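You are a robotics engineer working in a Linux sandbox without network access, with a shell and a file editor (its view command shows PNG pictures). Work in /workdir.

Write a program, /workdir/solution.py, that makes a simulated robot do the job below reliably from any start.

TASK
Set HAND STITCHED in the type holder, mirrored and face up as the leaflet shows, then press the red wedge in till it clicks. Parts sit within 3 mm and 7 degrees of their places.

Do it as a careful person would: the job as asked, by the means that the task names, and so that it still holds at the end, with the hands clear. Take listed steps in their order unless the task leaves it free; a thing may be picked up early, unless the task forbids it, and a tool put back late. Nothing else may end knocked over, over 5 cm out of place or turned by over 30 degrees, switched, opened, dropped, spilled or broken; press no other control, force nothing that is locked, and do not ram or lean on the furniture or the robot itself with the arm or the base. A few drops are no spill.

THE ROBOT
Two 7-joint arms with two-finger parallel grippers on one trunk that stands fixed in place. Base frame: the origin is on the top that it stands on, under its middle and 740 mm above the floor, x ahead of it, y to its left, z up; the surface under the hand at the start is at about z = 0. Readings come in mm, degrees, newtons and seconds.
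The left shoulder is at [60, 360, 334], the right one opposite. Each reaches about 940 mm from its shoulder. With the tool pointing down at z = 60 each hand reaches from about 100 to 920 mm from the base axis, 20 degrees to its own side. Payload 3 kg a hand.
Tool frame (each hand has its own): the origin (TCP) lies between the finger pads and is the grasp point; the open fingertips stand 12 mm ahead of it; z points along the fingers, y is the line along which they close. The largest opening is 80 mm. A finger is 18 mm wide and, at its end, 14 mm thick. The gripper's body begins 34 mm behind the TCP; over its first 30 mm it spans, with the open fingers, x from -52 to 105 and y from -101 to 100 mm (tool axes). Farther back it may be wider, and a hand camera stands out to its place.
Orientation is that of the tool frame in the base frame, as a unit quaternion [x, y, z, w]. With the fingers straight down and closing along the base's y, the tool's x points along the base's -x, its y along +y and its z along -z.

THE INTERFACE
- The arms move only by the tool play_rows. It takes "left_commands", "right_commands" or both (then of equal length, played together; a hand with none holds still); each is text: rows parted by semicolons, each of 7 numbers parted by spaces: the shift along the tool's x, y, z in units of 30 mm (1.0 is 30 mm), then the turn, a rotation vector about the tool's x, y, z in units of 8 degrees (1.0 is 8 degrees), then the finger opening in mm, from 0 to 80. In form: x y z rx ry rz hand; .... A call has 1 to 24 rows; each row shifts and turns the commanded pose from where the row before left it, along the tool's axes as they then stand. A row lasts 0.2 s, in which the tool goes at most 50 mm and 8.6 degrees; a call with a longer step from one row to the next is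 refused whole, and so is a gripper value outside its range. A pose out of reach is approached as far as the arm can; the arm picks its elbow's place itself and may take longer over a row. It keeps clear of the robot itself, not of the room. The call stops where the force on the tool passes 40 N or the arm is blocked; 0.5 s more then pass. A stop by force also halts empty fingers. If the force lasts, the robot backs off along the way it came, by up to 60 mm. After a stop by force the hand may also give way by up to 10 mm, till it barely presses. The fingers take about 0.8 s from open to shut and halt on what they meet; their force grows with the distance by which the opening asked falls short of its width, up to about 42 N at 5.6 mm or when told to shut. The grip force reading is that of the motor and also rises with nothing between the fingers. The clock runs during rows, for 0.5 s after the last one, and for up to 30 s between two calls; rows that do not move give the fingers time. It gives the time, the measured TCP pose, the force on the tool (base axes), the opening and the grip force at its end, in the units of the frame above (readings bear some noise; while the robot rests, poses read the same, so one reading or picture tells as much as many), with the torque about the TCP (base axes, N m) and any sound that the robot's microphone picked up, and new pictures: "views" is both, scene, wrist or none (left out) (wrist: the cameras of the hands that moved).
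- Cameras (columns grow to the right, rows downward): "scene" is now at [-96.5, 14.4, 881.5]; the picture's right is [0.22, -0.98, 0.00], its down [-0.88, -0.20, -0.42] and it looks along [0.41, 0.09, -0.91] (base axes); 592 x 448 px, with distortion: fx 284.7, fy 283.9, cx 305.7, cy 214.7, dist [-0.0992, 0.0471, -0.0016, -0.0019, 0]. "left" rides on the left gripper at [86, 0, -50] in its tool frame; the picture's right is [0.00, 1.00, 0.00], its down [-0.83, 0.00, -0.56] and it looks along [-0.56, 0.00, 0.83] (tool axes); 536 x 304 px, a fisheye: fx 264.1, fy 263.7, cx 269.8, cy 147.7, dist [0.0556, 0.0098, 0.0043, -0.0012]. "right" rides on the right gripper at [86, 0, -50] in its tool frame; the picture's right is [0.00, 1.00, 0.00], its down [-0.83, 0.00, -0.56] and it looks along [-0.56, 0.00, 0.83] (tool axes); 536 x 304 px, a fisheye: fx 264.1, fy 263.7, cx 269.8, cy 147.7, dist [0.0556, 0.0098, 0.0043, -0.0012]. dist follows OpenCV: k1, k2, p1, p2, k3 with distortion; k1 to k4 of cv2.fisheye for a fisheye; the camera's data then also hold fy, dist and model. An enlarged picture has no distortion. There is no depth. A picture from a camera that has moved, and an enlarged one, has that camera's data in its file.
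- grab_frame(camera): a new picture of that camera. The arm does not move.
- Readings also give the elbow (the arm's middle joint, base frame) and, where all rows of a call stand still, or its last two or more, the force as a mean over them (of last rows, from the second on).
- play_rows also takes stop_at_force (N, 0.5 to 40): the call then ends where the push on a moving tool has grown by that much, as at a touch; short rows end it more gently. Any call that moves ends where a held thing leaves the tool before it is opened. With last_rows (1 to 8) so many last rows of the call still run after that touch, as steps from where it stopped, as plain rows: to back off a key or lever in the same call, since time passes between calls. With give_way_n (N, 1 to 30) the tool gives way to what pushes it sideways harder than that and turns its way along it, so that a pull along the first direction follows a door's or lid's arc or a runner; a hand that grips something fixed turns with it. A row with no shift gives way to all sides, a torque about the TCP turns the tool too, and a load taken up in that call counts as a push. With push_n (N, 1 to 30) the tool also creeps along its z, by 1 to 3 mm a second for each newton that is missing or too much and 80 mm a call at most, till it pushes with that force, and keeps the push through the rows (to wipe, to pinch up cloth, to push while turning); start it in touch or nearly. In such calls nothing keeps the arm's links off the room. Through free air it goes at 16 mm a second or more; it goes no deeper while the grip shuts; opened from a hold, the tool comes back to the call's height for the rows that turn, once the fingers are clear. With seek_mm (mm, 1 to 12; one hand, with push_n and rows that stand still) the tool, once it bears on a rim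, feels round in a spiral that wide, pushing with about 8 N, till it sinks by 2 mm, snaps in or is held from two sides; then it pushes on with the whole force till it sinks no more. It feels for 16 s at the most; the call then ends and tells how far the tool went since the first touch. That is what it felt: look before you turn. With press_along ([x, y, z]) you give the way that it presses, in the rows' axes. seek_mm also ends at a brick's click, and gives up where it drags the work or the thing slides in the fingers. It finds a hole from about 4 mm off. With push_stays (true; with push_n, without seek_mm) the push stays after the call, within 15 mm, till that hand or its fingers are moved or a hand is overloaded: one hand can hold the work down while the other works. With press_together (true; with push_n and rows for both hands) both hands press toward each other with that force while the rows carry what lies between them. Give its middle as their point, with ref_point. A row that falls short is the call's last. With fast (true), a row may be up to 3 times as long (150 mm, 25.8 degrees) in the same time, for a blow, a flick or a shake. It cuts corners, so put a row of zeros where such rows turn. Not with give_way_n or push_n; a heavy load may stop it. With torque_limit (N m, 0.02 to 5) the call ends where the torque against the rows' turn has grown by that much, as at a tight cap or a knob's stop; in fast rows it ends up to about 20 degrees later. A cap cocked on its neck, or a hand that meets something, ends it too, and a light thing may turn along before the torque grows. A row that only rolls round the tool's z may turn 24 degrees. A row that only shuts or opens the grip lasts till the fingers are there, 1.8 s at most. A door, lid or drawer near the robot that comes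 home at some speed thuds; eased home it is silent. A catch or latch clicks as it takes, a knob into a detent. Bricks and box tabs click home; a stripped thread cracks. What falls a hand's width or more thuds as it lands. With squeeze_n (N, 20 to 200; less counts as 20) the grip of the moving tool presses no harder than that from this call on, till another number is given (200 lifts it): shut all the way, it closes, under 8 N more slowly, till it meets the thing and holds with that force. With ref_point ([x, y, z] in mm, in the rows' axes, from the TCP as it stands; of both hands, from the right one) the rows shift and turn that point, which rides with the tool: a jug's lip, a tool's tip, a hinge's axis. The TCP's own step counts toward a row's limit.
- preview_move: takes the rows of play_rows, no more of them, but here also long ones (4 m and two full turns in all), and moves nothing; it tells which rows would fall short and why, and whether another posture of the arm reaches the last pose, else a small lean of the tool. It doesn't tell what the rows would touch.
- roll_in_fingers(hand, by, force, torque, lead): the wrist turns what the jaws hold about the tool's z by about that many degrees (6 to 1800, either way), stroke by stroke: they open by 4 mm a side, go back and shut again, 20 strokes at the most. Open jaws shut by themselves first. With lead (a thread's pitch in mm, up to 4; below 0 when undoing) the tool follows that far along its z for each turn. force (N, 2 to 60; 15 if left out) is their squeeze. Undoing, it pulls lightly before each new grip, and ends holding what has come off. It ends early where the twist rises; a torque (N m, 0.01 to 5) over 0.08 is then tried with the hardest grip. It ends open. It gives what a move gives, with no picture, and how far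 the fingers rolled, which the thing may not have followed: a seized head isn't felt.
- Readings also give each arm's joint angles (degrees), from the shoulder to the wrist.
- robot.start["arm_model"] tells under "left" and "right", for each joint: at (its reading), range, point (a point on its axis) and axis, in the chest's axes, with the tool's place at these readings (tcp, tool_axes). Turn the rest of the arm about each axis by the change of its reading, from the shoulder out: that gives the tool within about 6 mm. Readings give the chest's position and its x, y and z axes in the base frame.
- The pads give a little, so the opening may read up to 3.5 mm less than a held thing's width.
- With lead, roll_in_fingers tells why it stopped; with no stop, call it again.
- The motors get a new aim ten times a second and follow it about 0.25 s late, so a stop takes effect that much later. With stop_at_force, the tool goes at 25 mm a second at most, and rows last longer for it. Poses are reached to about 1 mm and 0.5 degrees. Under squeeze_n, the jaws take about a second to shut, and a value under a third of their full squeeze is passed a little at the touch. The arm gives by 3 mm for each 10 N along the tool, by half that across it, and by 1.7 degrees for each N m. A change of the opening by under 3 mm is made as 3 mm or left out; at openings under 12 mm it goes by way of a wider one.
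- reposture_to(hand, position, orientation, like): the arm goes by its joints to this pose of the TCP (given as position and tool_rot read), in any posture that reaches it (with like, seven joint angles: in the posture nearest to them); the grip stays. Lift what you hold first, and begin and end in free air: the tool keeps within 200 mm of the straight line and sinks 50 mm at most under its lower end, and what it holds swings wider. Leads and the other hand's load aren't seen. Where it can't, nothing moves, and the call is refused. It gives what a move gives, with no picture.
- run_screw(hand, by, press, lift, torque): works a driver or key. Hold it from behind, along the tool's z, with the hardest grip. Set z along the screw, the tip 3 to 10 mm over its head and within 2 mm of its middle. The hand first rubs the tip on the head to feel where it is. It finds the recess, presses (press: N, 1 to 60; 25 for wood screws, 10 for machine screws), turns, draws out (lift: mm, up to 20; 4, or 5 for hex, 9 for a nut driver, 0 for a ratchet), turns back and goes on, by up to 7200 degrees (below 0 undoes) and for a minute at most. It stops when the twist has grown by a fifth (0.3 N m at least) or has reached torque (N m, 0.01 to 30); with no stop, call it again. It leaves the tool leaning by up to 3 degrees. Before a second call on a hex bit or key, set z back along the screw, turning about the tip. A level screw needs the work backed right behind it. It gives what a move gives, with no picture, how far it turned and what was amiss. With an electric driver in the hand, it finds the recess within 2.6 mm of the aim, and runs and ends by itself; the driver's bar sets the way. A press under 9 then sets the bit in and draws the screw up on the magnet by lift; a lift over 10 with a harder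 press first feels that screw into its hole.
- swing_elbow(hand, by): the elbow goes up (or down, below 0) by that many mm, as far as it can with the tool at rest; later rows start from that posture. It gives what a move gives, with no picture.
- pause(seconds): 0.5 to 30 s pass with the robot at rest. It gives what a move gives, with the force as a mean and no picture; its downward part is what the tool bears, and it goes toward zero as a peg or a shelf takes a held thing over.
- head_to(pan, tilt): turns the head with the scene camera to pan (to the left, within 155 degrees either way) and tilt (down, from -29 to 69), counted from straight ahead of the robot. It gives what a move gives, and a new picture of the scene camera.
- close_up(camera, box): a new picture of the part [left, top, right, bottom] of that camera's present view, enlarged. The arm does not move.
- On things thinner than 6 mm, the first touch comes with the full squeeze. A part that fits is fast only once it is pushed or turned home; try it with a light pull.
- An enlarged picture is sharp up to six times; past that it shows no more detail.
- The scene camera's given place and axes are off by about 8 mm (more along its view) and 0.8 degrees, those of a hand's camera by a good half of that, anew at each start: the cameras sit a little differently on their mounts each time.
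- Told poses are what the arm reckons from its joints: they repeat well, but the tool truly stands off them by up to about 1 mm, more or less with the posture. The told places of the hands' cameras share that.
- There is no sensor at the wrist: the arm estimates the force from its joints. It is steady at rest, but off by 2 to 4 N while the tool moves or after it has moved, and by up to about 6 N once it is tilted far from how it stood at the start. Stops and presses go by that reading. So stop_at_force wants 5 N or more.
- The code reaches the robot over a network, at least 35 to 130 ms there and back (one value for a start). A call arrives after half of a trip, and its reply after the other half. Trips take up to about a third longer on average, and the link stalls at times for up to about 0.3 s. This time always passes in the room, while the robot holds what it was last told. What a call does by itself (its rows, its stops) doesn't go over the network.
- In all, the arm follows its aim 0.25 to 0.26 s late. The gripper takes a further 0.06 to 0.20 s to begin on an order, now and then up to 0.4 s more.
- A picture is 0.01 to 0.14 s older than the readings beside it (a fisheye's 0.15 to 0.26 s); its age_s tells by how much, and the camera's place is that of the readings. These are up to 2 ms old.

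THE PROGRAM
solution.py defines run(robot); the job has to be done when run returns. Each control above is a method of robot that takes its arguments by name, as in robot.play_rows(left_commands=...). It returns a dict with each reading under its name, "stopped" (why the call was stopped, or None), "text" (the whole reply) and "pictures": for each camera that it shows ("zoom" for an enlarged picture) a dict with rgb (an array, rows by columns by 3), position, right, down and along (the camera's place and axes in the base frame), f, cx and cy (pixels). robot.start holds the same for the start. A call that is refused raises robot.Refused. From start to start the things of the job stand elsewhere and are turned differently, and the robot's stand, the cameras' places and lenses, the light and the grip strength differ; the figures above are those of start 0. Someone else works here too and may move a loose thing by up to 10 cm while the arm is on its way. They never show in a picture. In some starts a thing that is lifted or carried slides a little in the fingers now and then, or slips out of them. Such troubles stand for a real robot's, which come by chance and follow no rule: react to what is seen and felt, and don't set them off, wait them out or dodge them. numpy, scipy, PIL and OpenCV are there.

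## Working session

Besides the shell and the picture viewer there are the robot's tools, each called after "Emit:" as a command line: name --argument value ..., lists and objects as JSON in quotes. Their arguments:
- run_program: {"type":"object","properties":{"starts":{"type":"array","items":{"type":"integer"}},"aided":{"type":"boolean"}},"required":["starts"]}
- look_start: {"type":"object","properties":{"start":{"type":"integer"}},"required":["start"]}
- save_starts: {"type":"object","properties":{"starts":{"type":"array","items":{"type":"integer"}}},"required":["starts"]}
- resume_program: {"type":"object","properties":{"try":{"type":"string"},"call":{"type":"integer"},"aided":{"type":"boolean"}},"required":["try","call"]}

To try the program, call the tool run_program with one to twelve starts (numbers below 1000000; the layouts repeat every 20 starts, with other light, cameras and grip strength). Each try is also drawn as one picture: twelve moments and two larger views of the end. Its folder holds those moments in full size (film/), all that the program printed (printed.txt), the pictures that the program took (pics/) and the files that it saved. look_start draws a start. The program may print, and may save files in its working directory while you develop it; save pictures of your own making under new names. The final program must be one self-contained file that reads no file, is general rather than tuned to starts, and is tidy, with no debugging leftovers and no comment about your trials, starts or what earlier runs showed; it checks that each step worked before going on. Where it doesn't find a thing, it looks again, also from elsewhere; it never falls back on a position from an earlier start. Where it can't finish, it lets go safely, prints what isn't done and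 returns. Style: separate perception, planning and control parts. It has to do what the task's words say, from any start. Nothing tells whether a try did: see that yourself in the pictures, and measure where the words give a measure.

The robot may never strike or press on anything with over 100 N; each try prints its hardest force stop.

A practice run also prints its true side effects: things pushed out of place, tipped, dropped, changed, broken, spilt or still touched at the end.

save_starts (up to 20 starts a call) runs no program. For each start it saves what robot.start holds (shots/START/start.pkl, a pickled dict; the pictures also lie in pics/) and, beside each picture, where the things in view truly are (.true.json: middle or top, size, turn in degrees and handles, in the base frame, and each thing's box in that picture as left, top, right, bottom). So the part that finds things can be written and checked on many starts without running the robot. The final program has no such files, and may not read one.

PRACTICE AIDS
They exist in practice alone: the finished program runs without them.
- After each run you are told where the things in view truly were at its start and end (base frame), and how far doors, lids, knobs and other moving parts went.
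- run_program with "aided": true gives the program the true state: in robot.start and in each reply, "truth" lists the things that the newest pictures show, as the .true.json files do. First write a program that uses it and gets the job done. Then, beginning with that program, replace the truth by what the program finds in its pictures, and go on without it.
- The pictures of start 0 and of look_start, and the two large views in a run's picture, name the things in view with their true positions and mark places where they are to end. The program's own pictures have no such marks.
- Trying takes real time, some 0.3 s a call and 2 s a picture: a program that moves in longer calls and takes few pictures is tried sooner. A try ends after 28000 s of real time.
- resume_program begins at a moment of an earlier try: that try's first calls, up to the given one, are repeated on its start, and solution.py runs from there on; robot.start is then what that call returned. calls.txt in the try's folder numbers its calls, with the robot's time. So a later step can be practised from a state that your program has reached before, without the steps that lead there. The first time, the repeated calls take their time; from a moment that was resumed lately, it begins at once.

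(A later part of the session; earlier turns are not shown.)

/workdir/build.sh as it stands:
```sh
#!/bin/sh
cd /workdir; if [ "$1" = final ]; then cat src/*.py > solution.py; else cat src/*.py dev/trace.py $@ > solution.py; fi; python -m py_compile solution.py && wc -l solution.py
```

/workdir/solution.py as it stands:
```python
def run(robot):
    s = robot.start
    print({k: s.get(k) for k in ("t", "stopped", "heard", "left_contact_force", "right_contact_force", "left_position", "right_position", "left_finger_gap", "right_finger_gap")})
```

Emit:
resume_program --try "runs/033_start5005" --call 398

```text
start 5005: the program ran to its end; ended at 593 s after 0 calls; force stops 1, the hardest at 40 N; side effects: none; picture: runs/038_start5005/film.png
truly, at the start (base frame, mm): type holder middle [261.0, 127.0, 13.0], turned -60.0 degrees; spacer block middle [295.0, -205.0, 15.0], turned -87.0 degrees; letter d type middle [260.0, 409.0, 17.0], turned -89.0 degrees; letter e type middle [369.0, -227.0, 17.0], turned -20.0 degrees; letter h type middle [245.0, -205.0, 17.0], turned 92.0 degrees; letter c type middle [342.0, -171.0, 17.0], turned -59.0 degrees; letter t type middle [293.0, -121.0, 17.0], turned 39.0 degrees; letter t type middle [259.0, 359.0, 17.0], turned -91.0 degrees; letter s type middle [245.0, -105.0, 17.0], turned -88.0 degrees; spacer block middle [310.0, 408.0, 15.0], turned -85.0 degrees; letter d type middle [358.0, 308.0, 17.0], turned -87.0 degrees; letter n type middle [258.0, 309.0, 17.0], turned 92.0 degrees; letter a type middle [308.0, 308.0, 17.0], turned -85.0 degrees; letter h type middle [360.0, 408.0, 17.0], turned -85.0 degrees; spacer block middle [359.0, 358.0, 15.0], turned -2.0 degrees; locking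 wedge middle [245.0, -173.0, 13.0], turned 5.0 degrees
truly, at the end (base frame, mm): type holder middle [261.0, 127.0, 13.0], turned -60.0 degrees; spacer block middle [269.0, 113.0, 26.0], turned -60.0 degrees; letter d type middle [277.0, 350.0, 17.0], turned -88.0 degrees; letter e type middle [222.0, 192.0, 28.0], turned -60.0 degrees; letter h type middle [229.0, 180.0, 28.0], turned 120.0 degrees; letter c type middle [237.0, 168.0, 28.0], turned -60.0 degrees; letter t type middle [244.0, 156.0, 28.0], turned -60.0 degrees; letter i type middle [249.0, 146.0, 28.0], turned -60.0 degrees; letter t type middle [255.0, 136.0, 28.0], turned -60.0 degrees; letter s type middle [262.0, 124.0, 28.0], turned -60.0 degrees; spacer block middle [310.0, 408.0, 15.0], turned -85.0 degrees; letter d type middle [215.0, 204.0, 28.0], turned -60.0 degrees; letter n type middle [282.0, 91.0, 28.0], turned 120.0 degrees; letter a type middle [289.0, 78.0, 28.0], turned -59.0 degrees; letter h type middle [364.0, 277.0, 16.0], turned -91.0 degrees; spacer block middle [209.0, 215.0, 26.0], turned -60.0 degrees
{'t': 593.4, 'stopped': 'stopped in row 5 (left hand): the held thing left the tool; the commanded pose is now the measured one', 'heard': None, 'left_contact_force': [-1.3, 0.6, -2.2], 'right_contact_force': [-0.6, 0.4, 1.2], 'left_position': [368.7, 212.9, 54.8], 'right_position': [389.9, -359.7, 559.7], 'left_finger_gap': 0.0, 'right_finger_gap': 24.0}
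```

Emit:
resume_program --try "runs/033_start5005" --call 312

```text
start 5005: the program ran to its end; ended at 465 s after 0 calls; force stops 1, the hardest at 40 N; side effects: none; picture: runs/039_start5005/film.png
truly, at the start (base frame, mm): type holder middle [261.0, 127.0, 13.0], turned -60.0 degrees; spacer block middle [295.0, -205.0, 15.0], turned -87.0 degrees; letter d type middle [260.0, 409.0, 17.0], turned -89.0 degrees; letter e type middle [369.0, -227.0, 17.0], turned -20.0 degrees; letter h type middle [245.0, -205.0, 17.0], turned 92.0 degrees; letter c type middle [342.0, -171.0, 17.0], turned -59.0 degrees; letter t type middle [293.0, -121.0, 17.0], turned 39.0 degrees; letter t type middle [259.0, 359.0, 17.0], turned -91.0 degrees; letter s type middle [245.0, -105.0, 17.0], turned -88.0 degrees; spacer block middle [310.0, 408.0, 15.0], turned -85.0 degrees; letter d type middle [358.0, 308.0, 17.0], turned -87.0 degrees; letter n type middle [258.0, 309.0, 17.0], turned 92.0 degrees; letter a type middle [308.0, 308.0, 17.0], turned -85.0 degrees; letter h type middle [360.0, 408.0, 17.0], turned -85.0 degrees; spacer block middle [359.0, 358.0, 15.0], turned -2.0 degrees; locking wedge middle [245.0, -173.0, 13.0], turned 5.0 degrees
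truly, at the end (base frame, mm): type holder middle [261.0, 127.0, 13.0], turned -60.0 degrees; spacer block middle [269.0, 113.0, 26.0], turned -60.0 degrees; letter d type middle [277.0, 350.0, 17.0], turned -88.0 degrees; letter e type middle [222.0, 192.0, 28.0], turned -60.0 degrees; letter h type middle [229.0, 180.0, 28.0], turned 120.0 degrees; letter c type middle [237.0, 168.0, 28.0], turned -60.0 degrees; letter t type middle [244.0, 156.0, 28.0], turned -60.0 degrees; letter i type middle [249.0, 146.0, 28.0], turned -60.0 degrees; letter t type middle [255.0, 136.0, 28.0], turned -60.0 degrees; letter s type middle [262.0, 124.0, 28.0], turned -60.0 degrees; spacer block middle [310.0, 408.0, 15.0], turned -85.0 degrees; letter d type middle [215.0, 204.0, 28.0], turned -60.0 degrees; letter n type middle [258.0, 309.0, 17.0], turned 92.0 degrees; letter a type middle [308.0, 308.0, 17.0], turned -85.0 degrees; letter h type middle [360.0, 408.0, 17.0], turned -85.0 degrees; spacer block middle [209.0, 215.0, 26.0], turned -60.0 degrees
{'t': 465.2, 'stopped': None, 'heard': None, 'left_contact_force': [0.9, -1.6, -1.1], 'right_contact_force': [0.9, 0.1, 0.0], 'left_position': [389.9, 359.5, 560.0], 'right_position': [390.6, -360.8, 419.2], 'left_finger_gap': 79.7, 'right_finger_gap': 0.0}
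```

```bash
cd /workdir && awk '{n=substr($2,2)+0} n>=42 && n<=64' runs/036_start5005/out.txt | cut -c1-210; sed -n 296,313p runs/033_start5005/calls.txt | tr '\n' ';'
```

```text
  59.8 #42     move right [[ 312.5 -133.5  193. ] h45.0 l30.0] 3  err [-0.3 -0.3  0.1 -0.1 -0.2 -0. ] F [ 0.1 -0.3 -0.7] gap 79.9 q [ 36  -5   7 145  -1  70  -2]  
  59.8 #43    find_pieces v12  => (<E [ 368.3 -226.2   15.7] h-20.1 z[ 0.  0. 10.] m0.82>, <L [ 294.6 -154.8   15.8] h-86.7 z[ 0.  0. 10.] m0.80>, <C [ 341.5 -170.6   15.8] h-60.2 z[ 0.  0. 10.] m0.78>, <I [ 34
  64.0 #44     reposture_to None [ -1. -38.   0. 120.   0.  98.  -0.]
  66.8 #45     reposture_to None [ 68.  12.   2. 124.  -1.  44. -49.]
  68.1 #47     move left [[ 247.4 -166.2  113.6] h-120.0 l-0.0] 3  err [ 0.   0.  -0.4  0.1  0.1 -0. ] F [-1.4 -0.2 -1.2] gap 79.9 q [ 67  22   3 126  -2  33 -48]  
  71.7 #50     move left [[ 234.3 -169.7  113.6] h-30.0 l-0.0] 5  err [-0.3  0.   0.4  0.1  0.2  0. ] F [1.4 1.  0.6] gap 79.9 q [ 84  22 -12 126   8  33  36]  
  78.2 #54     move left [[ 250.9 -179.2  113.6] h150.0 l-0.0] 5  err [ 0.   0.4  0.  -0.   0.4  0.1] F [-1.9  0.9 -1.6] gap 79.9 q [  53   24   18  123  -13   34 -130]  
  78.2 #55    locate (v13, v14, v15) red [ 242.6 -174.5   23. ] => <# [ 242.9 -174.3   12. ] h-85.4 z[ 0. 10. -0.] m0.90> (3.4s)
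  78.2 #55 PLAN 0 Carry(0.68 right <_ [359.3 357.1  14.9] h-1.7 z[ 0.  0. 10.] m0.84> [[363.5 357.   28. ] h178.3 l-0.0] -> [[210.3 211.2  39. ] h120.6 l-0.0] True) (0.3s)
  83.3 #56     move left [[ 250.8 -179.3  200. ] h150.0 l0.1] 2  err [-0.  -0.4 -0.5 -0.   0.1 -0. ] F [ 1.6 -1.  -1.6] gap 79.9 q [  49   14   22  122   -8   45 -134]  
  87.3 #57     reposture_to None [ -1. -38.   1. 120.   0.  98.  -0.]
  90.7 #58     reposture_to None [  65.   53.    4.   57.   -4.   71. -110.]
  92.2 #60     move right [[363.5 357.   76. ] h178.3 l-0.0] 3  err [0.3 0.1 0.  0.  0.1 0.1] F [ 0.1 -1.3  0.2] gap 25.2 q [  64   62    5   58   -5   59 -109]  
  92.2 #61    find_again v16 <_ [359.3 357.1  14.9] h-1.7 z[ 0.  0. 10.] m0.84> => <_ [359.3 357.4  14.9] h-1.9 z[ 0.  0. 10.] m0.84> (0.1s)
  92.2 #61    find_pieces v16  => () (0.0s)
  95.6 #62     move right [[363.5 357.2  28. ] h178.1 l-0.0] 6 9.0 err [-0.2  0.4  0.2  0.   0.1 -0.1] F [ 0.9 -0.2 -0.2] gap 25.2 q [  64   68    5   55   -6   57 -109]  
  97.2 #63     move right  0  err [0. 0. 0. 0. 0. 0.] F [ 1.  -0.2  0. ] gap 15.1 q [  64   68    5   55   -6   57 -109]  
  98.4 #64     move right [[363.5 357.2  60. ] h178.1 l-0.0] 1  err [ 0.2 -0.2  0.1  0.   0.1 -0.1] F [-1.6  0.9 -0.5] gap 15.1 q [  64   64    5   57   -6   59 -109]  
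296 437.5 s close_up;297 437.7 s preview_move;298 441.1 s play_rows;299 441.1 s close_up;300 441.3 s preview_move;301 446.7 s play_rows;302 447.5 s play_rows;303 447.6 s close_up;304 452.2 s play_rows;305 456.1 s reposture_to;306 460.2 s reposture_to;307 460.4 s preview_move;308 461.9 s play_rows;309 462.0 s close_up;310 465.3 s play_rows;311 467.2 s play_rows;312 469.2 s play_rows;313 469.3 s preview_move;
```

Emit:
resume_program --try "runs/033_start5005" --call 304

```text
start 5005: the program ran to its end; ended at 452 s after 0 calls; force stops 1, the hardest at 40 N; side effects: none; picture: runs/040_start5005/film.png
truly, at the start (base frame, mm): type holder middle [261.0, 127.0, 13.0], turned -60.0 degrees; spacer block middle [295.0, -205.0, 15.0], turned -87.0 degrees; letter d type middle [260.0, 409.0, 17.0], turned -89.0 degrees; letter e type middle [369.0, -227.0, 17.0], turned -20.0 degrees; letter h type middle [245.0, -205.0, 17.0], turned 92.0 degrees; letter c type middle [342.0, -171.0, 17.0], turned -59.0 degrees; letter t type middle [293.0, -121.0, 17.0], turned 39.0 degrees; letter t type middle [259.0, 359.0, 17.0], turned -91.0 degrees; letter s type middle [245.0, -105.0, 17.0], turned -88.0 degrees; spacer block middle [310.0, 408.0, 15.0], turned -85.0 degrees; letter d type middle [358.0, 308.0, 17.0], turned -87.0 degrees; letter n type middle [258.0, 309.0, 17.0], turned 92.0 degrees; letter a type middle [308.0, 308.0, 17.0], turned -85.0 degrees; letter h type middle [360.0, 408.0, 17.0], turned -85.0 degrees; spacer block middle [359.0, 358.0, 15.0], turned -2.0 degrees; locking wedge middle [245.0, -173.0, 13.0], turned 5.0 degrees
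truly, at the end (base frame, mm): type holder middle [261.0, 127.0, 13.0], turned -60.0 degrees; letter d type middle [277.0, 350.0, 17.0], turned -88.0 degrees; letter e type middle [222.0, 192.0, 28.0], turned -60.0 degrees; letter h type middle [229.0, 180.0, 28.0], turned 120.0 degrees; letter c type middle [237.0, 168.0, 28.0], turned -60.0 degrees; letter t type middle [244.0, 156.0, 28.0], turned -60.0 degrees; letter t type middle [255.0, 136.0, 28.0], turned -60.0 degrees; letter s type middle [262.0, 124.0, 28.0], turned -60.0 degrees; spacer block middle [310.0, 408.0, 15.0], turned -85.0 degrees; letter d type middle [215.0, 204.0, 28.0], turned -60.0 degrees; letter n type middle [258.0, 309.0, 17.0], turned 92.0 degrees; letter a type middle [308.0, 308.0, 17.0], turned -85.0 degrees; letter h type middle [360.0, 408.0, 17.0], turned -85.0 degrees; spacer block middle [209.0, 215.0, 26.0], turned -60.0 degrees; locking wedge middle [245.0, -173.0, 13.0], turned 32.0 degrees; letter l type middle [295.0, -155.0, 17.0], turned -86.0 degrees
{'t': 452.4, 'stopped': None, 'heard': None, 'left_contact_force': [1.0, 0.5, 0.7], 'right_contact_force': [0.8, 0.9, -0.8], 'left_position': [251.5, -179.1, 199.6], 'right_position': [390.6, -360.0, 559.2], 'left_finger_gap': 79.7, 'right_finger_gap': 79.9}
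```

Emit:
resume_program --try "runs/033_start5005" --call 255

```text
start 5005: the program ran to its end; ended at 380 s after 0 calls; force stops 1, the hardest at 40 N; side effects: none; picture: runs/041_start5005/film.png
truly, at the start (base frame, mm): type holder middle [261.0, 127.0, 13.0], turned -60.0 degrees; spacer block middle [295.0, -205.0, 15.0], turned -87.0 degrees; letter d type middle [260.0, 409.0, 17.0], turned -89.0 degrees; letter e type middle [369.0, -227.0, 17.0], turned -20.0 degrees; letter h type middle [245.0, -205.0, 17.0], turned 92.0 degrees; letter c type middle [342.0, -171.0, 17.0], turned -59.0 degrees; letter t type middle [293.0, -121.0, 17.0], turned 39.0 degrees; letter t type middle [259.0, 359.0, 17.0], turned -91.0 degrees; letter s type middle [245.0, -105.0, 17.0], turned -88.0 degrees; spacer block middle [310.0, 408.0, 15.0], turned -85.0 degrees; letter d type middle [358.0, 308.0, 17.0], turned -87.0 degrees; letter n type middle [258.0, 309.0, 17.0], turned 92.0 degrees; letter a type middle [308.0, 308.0, 17.0], turned -85.0 degrees; letter h type middle [360.0, 408.0, 17.0], turned -85.0 degrees; spacer block middle [359.0, 358.0, 15.0], turned -2.0 degrees; locking wedge middle [245.0, -173.0, 13.0], turned 5.0 degrees
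truly, at the end (base frame, mm): type holder middle [261.0, 127.0, 13.0], turned -60.0 degrees; letter d type middle [277.0, 350.0, 17.0], turned -88.0 degrees; letter e type middle [222.0, 192.0, 28.0], turned -60.0 degrees; letter h type middle [229.0, 180.0, 28.0], turned 120.0 degrees; letter c type middle [237.0, 168.0, 28.0], turned -60.0 degrees; letter t type middle [244.0, 156.0, 28.0], turned -60.0 degrees; letter i type middle [249.0, 146.0, 28.0], turned -60.0 degrees; letter t type middle [255.0, 136.0, 28.0], turned -60.0 degrees; letter s type middle [262.0, 124.0, 28.0], turned -60.0 degrees; spacer block middle [310.0, 408.0, 15.0], turned -85.0 degrees; letter d type middle [215.0, 204.0, 28.0], turned -60.0 degrees; letter n type middle [258.0, 309.0, 17.0], turned 92.0 degrees; letter a type middle [308.0, 308.0, 17.0], turned -85.0 degrees; letter h type middle [360.0, 408.0, 17.0], turned -85.0 degrees; spacer block middle [209.0, 215.0, 26.0], turned -60.0 degrees; locking wedge middle [245.0, -173.0, 13.0], turned 32.0 degrees
{'t': 380.3, 'stopped': None, 'heard': None, 'left_contact_force': [0.4, 0.8, 0.5], 'right_contact_force': [-0.7, 2.2, -0.5], 'left_position': [389.5, 359.9, 560.3], 'right_position': [261.3, 396.4, 74.6], 'left_finger_gap': 24.0, 'right_finger_gap': 24.0}
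```

Emit:
resume_program --try "runs/033_start5005" --call 60

```text
start 5005: the program ran to its end; ended at 92 s after 0 calls; force stops 0; side effects: none; picture: runs/042_start5005/film.png
truly, at the start (base frame, mm): type holder middle [261.0, 127.0, 13.0], turned -60.0 degrees; spacer block middle [295.0, -205.0, 15.0], turned -87.0 degrees; letter d type middle [260.0, 409.0, 17.0], turned -89.0 degrees; letter e type middle [369.0, -227.0, 17.0], turned -20.0 degrees; letter h type middle [245.0, -205.0, 17.0], turned 92.0 degrees; letter c type middle [342.0, -171.0, 17.0], turned -59.0 degrees; letter t type middle [293.0, -121.0, 17.0], turned 39.0 degrees; letter t type middle [259.0, 359.0, 17.0], turned -91.0 degrees; letter s type middle [245.0, -105.0, 17.0], turned -88.0 degrees; spacer block middle [310.0, 408.0, 15.0], turned -85.0 degrees; letter d type middle [358.0, 308.0, 17.0], turned -87.0 degrees; letter n type middle [258.0, 309.0, 17.0], turned 92.0 degrees; letter a type middle [308.0, 308.0, 17.0], turned -85.0 degrees; letter h type middle [360.0, 408.0, 17.0], turned -85.0 degrees; spacer block middle [359.0, 358.0, 15.0], turned -2.0 degrees; locking wedge middle [245.0, -173.0, 13.0], turned 5.0 degrees
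truly, at the end (base frame, mm): type holder middle [261.0, 127.0, 13.0], turned -60.0 degrees; letter d type middle [260.0, 409.0, 17.0], turned -89.0 degrees; letter h type middle [245.0, -205.0, 17.0], turned 92.0 degrees; letter t type middle [259.0, 359.0, 17.0], turned -91.0 degrees; letter s type middle [245.0, -105.0, 17.0], turned -88.0 degrees; spacer block middle [310.0, 408.0, 15.0], turned -85.0 degrees; letter d type middle [358.0, 308.0, 17.0], turned -87.0 degrees; letter n type middle [258.0, 309.0, 17.0], turned 92.0 degrees; letter a type middle [308.0, 308.0, 17.0], turned -85.0 degrees; letter h type middle [360.0, 408.0, 17.0], turned -85.0 degrees; spacer block middle [359.0, 358.0, 15.0], turned -2.0 degrees; locking wedge middle [245.0, -173.0, 13.0], turned 5.0 degrees; letter p type middle [309.0, 358.0, 17.0], turned -95.0 degrees; first type case middle [309.0, 358.0, 5.0], turned -91.0 degrees; blue t-shirt middle [303.0, 636.0, 34.0], its own corners (two of the hem, then the upper outer ends) [[191.0, 670.0, 9.0], [298.0, 578.0, 6.0], [312.0, 593.0, 18.0], [264.0, 711.0, 5.0]], the middle of its top edge [366.0, 607.0, 9.0], 19% lying open; shallow basket middle [295.0, 628.0, 35.0], turned -90.0 degrees
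{'t': 91.8, 'stopped': None, 'heard': None, 'left_contact_force': [0.0, 1.0, -1.3], 'right_contact_force': [-1.3, 1.0, -0.8], 'left_position': [390.1, 360.0, 560.1], 'right_position': [363.4, 356.5, 75.7], 'left_finger_gap': 79.9, 'right_finger_gap': 25.2}
```

```bash
cd /workdir && python - <<'EOF'
L=[l.split() for l in open('/workdir/runs/036_start5005/calls.txt')]
ab={'play_rows':'','preview_move':'v','close_up':'Z','reposture_to':'R','grab_frame':'G','swing_elbow':'E'}
t0=0; out=''
for i,l in enumerate(L[:262]):
    t=float(l[1]); k=ab.get(l[3],l[3])
    if i%25==0: out+=f'\n{l[0]:>3} t{t:5.0f}: '
    out+=(k if k in 'vZG' and k else f'{k}{t-t0:.1f}')+' '; t0=t
print(out)
EOF
grep PLAN runs/036_start5005/out.txt | head -13 | sed -E 's/ z\[[^]]*\] m[0-9.]*//' | cut -c1-170; awk '{n=substr($2,2)+0} n>=103 && n<=119' runs/036_start5005/out.txt | grep -v find_ | cut -c1-190
```

```text
  1 t    1: 1.2 R1.7 1.0 R2.3 2.2 Z Z R2.1 2.2 Z Z R2.1 R1.5 0.8 G R1.6 0.8 G R1.8 0.8 G R2.1 R1.5 0.8 G 
 26 t   29: R2.1 0.8 G R7.0 R2.9 0.9 Z Z R3.2 R4.4 v 1.0 Z R7.0 R1.9 v 1.0 Z R4.1 R2.8 v 1.2 Z v 3.4 
 51 t   72: Z v 5.4 0.8 Z 5.0 R4.0 R3.4 v 1.4 Z 3.4 1.6 1.2 v 2.6 Z Z 3.7 1.6 1.6 1.4 Z v 1.6 
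 76 t  112: Z 3.3 1.6 1.2 v 1.7 Z Z 3.8 1.6 1.6 1.3 Z v 3.1 Z 3.4 1.6 1.2 v 3.0 Z Z 3.7 1.6 
101 t  148: 1.6 1.4 Z 3.4 R3.3 R3.0 v 1.4 Z 3.2 1.8 1.2 v 2.1 2.7 1.6 1.4 1.7 R2.6 R2.5 v 1.0 Z R2.9 R2.2 
126 t  188: v 1.4 Z 3.8 1.6 1.2 v 2.6 Z Z 3.7 1.6 1.6 1.4 Z v 2.6 Z 3.3 1.8 1.2 v 2.5 Z Z 
151 t  223: 3.7 1.6 1.5 1.4 Z v 3.6 Z 3.3 1.6 1.2 v 3.6 Z Z 3.7 1.6 1.6 1.4 Z v 2.2 Z 3.3 1.6 
176 t  259: 1.2 v 2.0 Z Z 3.7 1.6 1.6 1.4 Z v 2.6 Z 3.3 1.6 1.2 v 1.6 2.7 1.5 1.5 1.7 R2.6 v 5.0 
201 t  296: Z R3.1 R2.6 v 1.4 Z 3.3 1.7 1.1 v 2.5 Z Z 3.7 1.6 1.6 1.4 Z v 2.0 Z 3.3 1.6 1.2 v 
226 t  332: 2.0 Z Z 3.7 1.6 1.6 1.4 Z 1.6 R2.9 R2.8 v 1.5 Z 3.3 1.8 1.2 v 2.4 Z Z 3.7 1.5 1.6 1.4 
251 t  366: Z 2.8 R2.4 v 6.3 1.0 Z 3.4 1.8 1.2 v 1.8 
  78.2 #55 PLAN 0 Carry(0.68 right <_ [359.3 357.1  14.9] h-1.7> [[363.5 357.   28. ] h178.3 l-0.0] -> [[210.3 211.2  39. ] h120.6 l-0.0] True) (0.3s)
 109.6 #73 PLAN 1 Carry(0.31 right <D [358.8 307.1  15.8] h-85.9> [[359.  304.4  28. ] h94.1 l-0.0] -> [[217.2 201.2  39. ] h120.6 l-0.0] True) (0.2s)
 128.1 #88 PLAN 2 Carry(1.62 right <E [ 368.3 -226.2   15.7] h-20.1> [[ 370.8 -227.2   28. ] h159.9 l-0.0] -> [[224.5 188.6  39. ] h120.6 l-0.0] True) (0.1s)
 149.4 #103 PLAN 3 Carry(2.07 left <H [ 245.  -204.6   15.8] h92.4> [[ 245.  -204.6   27. ] h-87.6 l-0.0] -> [[410.   0.  22.] h-117.6 l-0.0] False) (2.0s)
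 182.9 #123 PLAN 3 Carry(0.30 right <H [408.6   0.8  10.8] h62.8> [[407.4  -1.6  23. ] h62.8 l-0.0] -> [[231.2 176.4  39. ] h120.6 l-0.0] True) (0.2s)
 207.4 #140 PLAN 4 Carry(1.57 right <C [ 341.5 -170.6   15.8] h-60.2> [[ 342.8 -173.    28. ] h119.8 l-0.0] -> [[238.6 164.5  39. ] h120.6 l-0.0] True) (0.1s)
 227.8 #155 PLAN 5 Carry(1.73 right <T [ 292.7 -121.    15.8] h41.3> [[ 294.8 -119.2   28. ] h-138.7 l-0.0] -> [[245.5 152.3  39. ] h120.6 l-0.0] True) (0.2s)
 250.2 #170 PLAN 6 Carry(0.90 right <I [ 344.4 -105.    15.8] h84.3> [[ 343.9 -110.1   28. ] h84.3 l-0.0] -> [[252.7 140.3  39. ] h120.6 l-0.0] True) (0.1s)
 269.5 #185 PLAN 7 Carry(2.03 right <T [259.8 358.4  15.8] h-91.1> [[259.8 358.4  27. ] h178.9 l-0.0] -> [[330. 200.  22.] h148.9 l-0.0] False) (1.1s)
 296.4 #201 PLAN 7 Carry(0.29 right <T [330.5 199.9  10.8] h-121.0> [[329.1 197.6  23. ] h59.0 l-0.0] -> [[257.5 132.7  39. ] h120.6 l-0.0] True) (0.1s)
 321.2 #218 PLAN 8 Carry(2.81 right <S [ 244.9 -105.    15.8] h-87.8> [[ 245.  -107.7   28. ] h92.2 l-0.0] -> [[264.6 120.6  39. ] h120.6 l-0.0] True) (0.1s)
 340.2 #233 PLAN 9 Carry(1.97 left <_ [ 294.7 -204.4   14.9] h93.4> [[ 294.9 -208.6   28. ] h-86.6 l-0.0] -> [[271.7 108.5  39. ] h-59.4 l-0.0] True) (0.2s)
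 366.4 #251 PLAN 10 Carry(3.52 right <D [260.4 407.9  15.8] h-90.4> [[260.4 406.5  26.8] h179.6 l-0.0] -> [[330. 200.  22.] h149.6 l-0.0] False) (1.2s)
 149.4 #103 PLAN 3 Carry(2.07 left <H [ 245.  -204.6   15.8] h92.4 z[ 0.  0. 10.] m0.74> [[ 245.  -204.6   27. ] h-87.6 l-0.0] -> [[410.   0.  22.] h-117.6 l-0.0] False) (2.0s)
 152.9 #104     move right [[223.2 190.3 200. ] h120.6 l0.0] 2  err [ 0.4 -0.5 -0.6  0.2  0.1  0.1] F [ 0.  -0.2 -1.3] gap 24.0 q [ 86  14 -13 121   4  45 -50]  
 156.2 #105     reposture_to None [ -1. -38.   0. 120.   0.  97.  -1.]
 159.2 #106     reposture_to None [ 69.  17.   3. 117.  -1.  46. -15.]
 160.7 #108     move left [[ 245.  -204.6   75. ] h-87.6 l-0.0] 3  err [-0.4 -0.3  0.5  0.2  0.2 -0. ] F [-1.7  1.2 -0.8] gap 25.4 q [ 69  31   3 117  -3  32 -14]  
 164.0 #110     move left [[ 245.3 -205.    27. ] h-88.2 l-0.0] 6 9.0 err [ 0.   0.3 -0.3  0.2 -0.3 -0.2] F [-1.1  1.1  1.6] gap 25.4 q [ 70  37   2 116  -2  27 -15]  
 165.8 #111     move left  0  err [0. 0. 0. 0. 0. 0.] F [-1.1  1.1  1.5] gap 15.1 q [ 70  37   2 116  -2  27 -15]  
 167.0 #112     move left [[ 245.3 -205.    59. ] h-88.2 l-0.0] 1  err [ 0.7 -0.  -0.2  0.2 -0.3 -0.2] F [ 0.2 -0.5 -3.4] gap 15.1 q [ 70  33   2 117  -2  30 -15]  
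 169.3 #114     move left [[410.    0.   54.3] h-117.6 l-0.0] 3  err [ 0.5  0.5 -1.1 -0.1  0.2 -0.1] F [-1.1 -0.8 -1. ] gap 15.1 q [ 38  23   6 136  -8  21 -66]  
 172.0 #115     move left [[410.    0.   21.8] h-117.6 l-0.0] 6 6.0 err [ 0.1  0.2 -0.7 -0.1  0.2 -0.1] F [-1.4  1.   0.3] gap 15.1 q [ 40  29   4 134  -8  17 -66]  
 173.6 #116     move left  0  err [0. 0. 0. 0. 0. 0.] F [-0.2  0.5 -0.5] gap 24.0 q [ 40  28   4 135  -8  17 -66]  
 175.0 #117     move left [[410.    0.   69.8] h-117.6 l-0.0] 1  err [-0.4 -0.5 -0.3 -0.1  0.2 -0.1] F [-0.5  1.  -1.9] gap 24.0 q [ 39  21   6 136  -6  23 -67]  
 176.7 #118     move left [[409.8  -0.  200. ] h-117.5 l0.1] 2  err [-0.4 -0.6 -0.2 -0.2  0.1 -0.1] F [-0.9 -1.1 -2.6] gap 79.9 q [ 36   3  10 136  -1  40 -71]  
 179.3 #119     reposture_to None [ -0. -38.   0. 120.   0.  97.  -0.]
```

Emit:
resume_program --try "runs/033_start5005" --call 115

```text
start 5005: the program ran to its end; ended at 171 s after 0 calls; force stops 0; side effects: none; picture: runs/043_start5005/film.png
truly, at the start (base frame, mm): type holder middle [261.0, 127.0, 13.0], turned -60.0 degrees; spacer block middle [295.0, -205.0, 15.0], turned -87.0 degrees; letter d type middle [260.0, 409.0, 17.0], turned -89.0 degrees; letter e type middle [369.0, -227.0, 17.0], turned -20.0 degrees; letter h type middle [245.0, -205.0, 17.0], turned 92.0 degrees; letter c type middle [342.0, -171.0, 17.0], turned -59.0 degrees; letter t type middle [293.0, -121.0, 17.0], turned 39.0 degrees; letter t type middle [259.0, 359.0, 17.0], turned -91.0 degrees; letter s type middle [245.0, -105.0, 17.0], turned -88.0 degrees; spacer block middle [310.0, 408.0, 15.0], turned -85.0 degrees; letter d type middle [358.0, 308.0, 17.0], turned -87.0 degrees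; letter n type middle [258.0, 309.0, 17.0], turned 92.0 degrees; letter a type middle [308.0, 308.0, 17.0], turned -85.0 degrees; letter h type middle [360.0, 408.0, 17.0], turned -85.0 degrees; spacer block middle [359.0, 358.0, 15.0], turned -2.0 degrees; locking wedge middle [245.0, -173.0, 13.0], turned 5.0 degrees
truly, at the end (base frame, mm): type holder middle [261.0, 127.0, 13.0], turned -60.0 degrees; spacer block middle [295.0, -205.0, 15.0], turned -87.0 degrees; letter d type middle [260.0, 409.0, 17.0], turned -89.0 degrees; letter e type middle [223.0, 191.0, 28.0], turned -60.0 degrees; letter h type middle [330.0, -97.0, 17.0], turned 87.0 degrees; letter c type middle [342.0, -171.0, 17.0], turned -59.0 degrees; letter t type middle [293.0, -121.0, 17.0], turned 39.0 degrees; letter i type middle [346.0, -105.0, 17.0], turned -96.0 degrees; letter t type middle [259.0, 359.0, 17.0], turned -91.0 degrees; letter s type middle [245.0, -105.0, 17.0], turned -88.0 degrees; spacer block middle [310.0, 408.0, 15.0], turned -85.0 degrees; letter d type middle [215.0, 203.0, 28.0], turned -60.0 degrees; letter n type middle [258.0, 309.0, 17.0], turned 92.0 degrees; letter a type middle [308.0, 308.0, 17.0], turned -85.0 degrees; letter h type middle [360.0, 408.0, 17.0], turned -85.0 degrees; locking wedge middle [245.0, -173.0, 13.0], turned 56.0 degrees
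{'t': 171.3, 'stopped': None, 'heard': None, 'left_contact_force': [-0.2, -0.5, 1.5], 'right_contact_force': [-1.8, -0.8, 1.5], 'left_position': [385.8, -29.6, 22.0], 'right_position': [389.8, -360.2, 559.6], 'left_finger_gap': 0.0, 'right_finger_gap': 24.0}
```

```bash
cd /workdir && ./build.sh final && md5sum solution.py /tmp/final_solution.py && wc -l solution.py && ls
```

```text
2130 solution.py
18646f8b2fcb47013821e88e40211e19  solution.py
18646f8b2fcb47013821e88e40211e19  /tmp/final_solution.py
2130 solution.py
__pycache__
build.sh
dev
list.txt
m0.png
m1.png
m2.png
m3.png
mont.py
pics
runs
shots
solution.py
src
start0
tools_list.py
v.png
v1.png
v2.png
```

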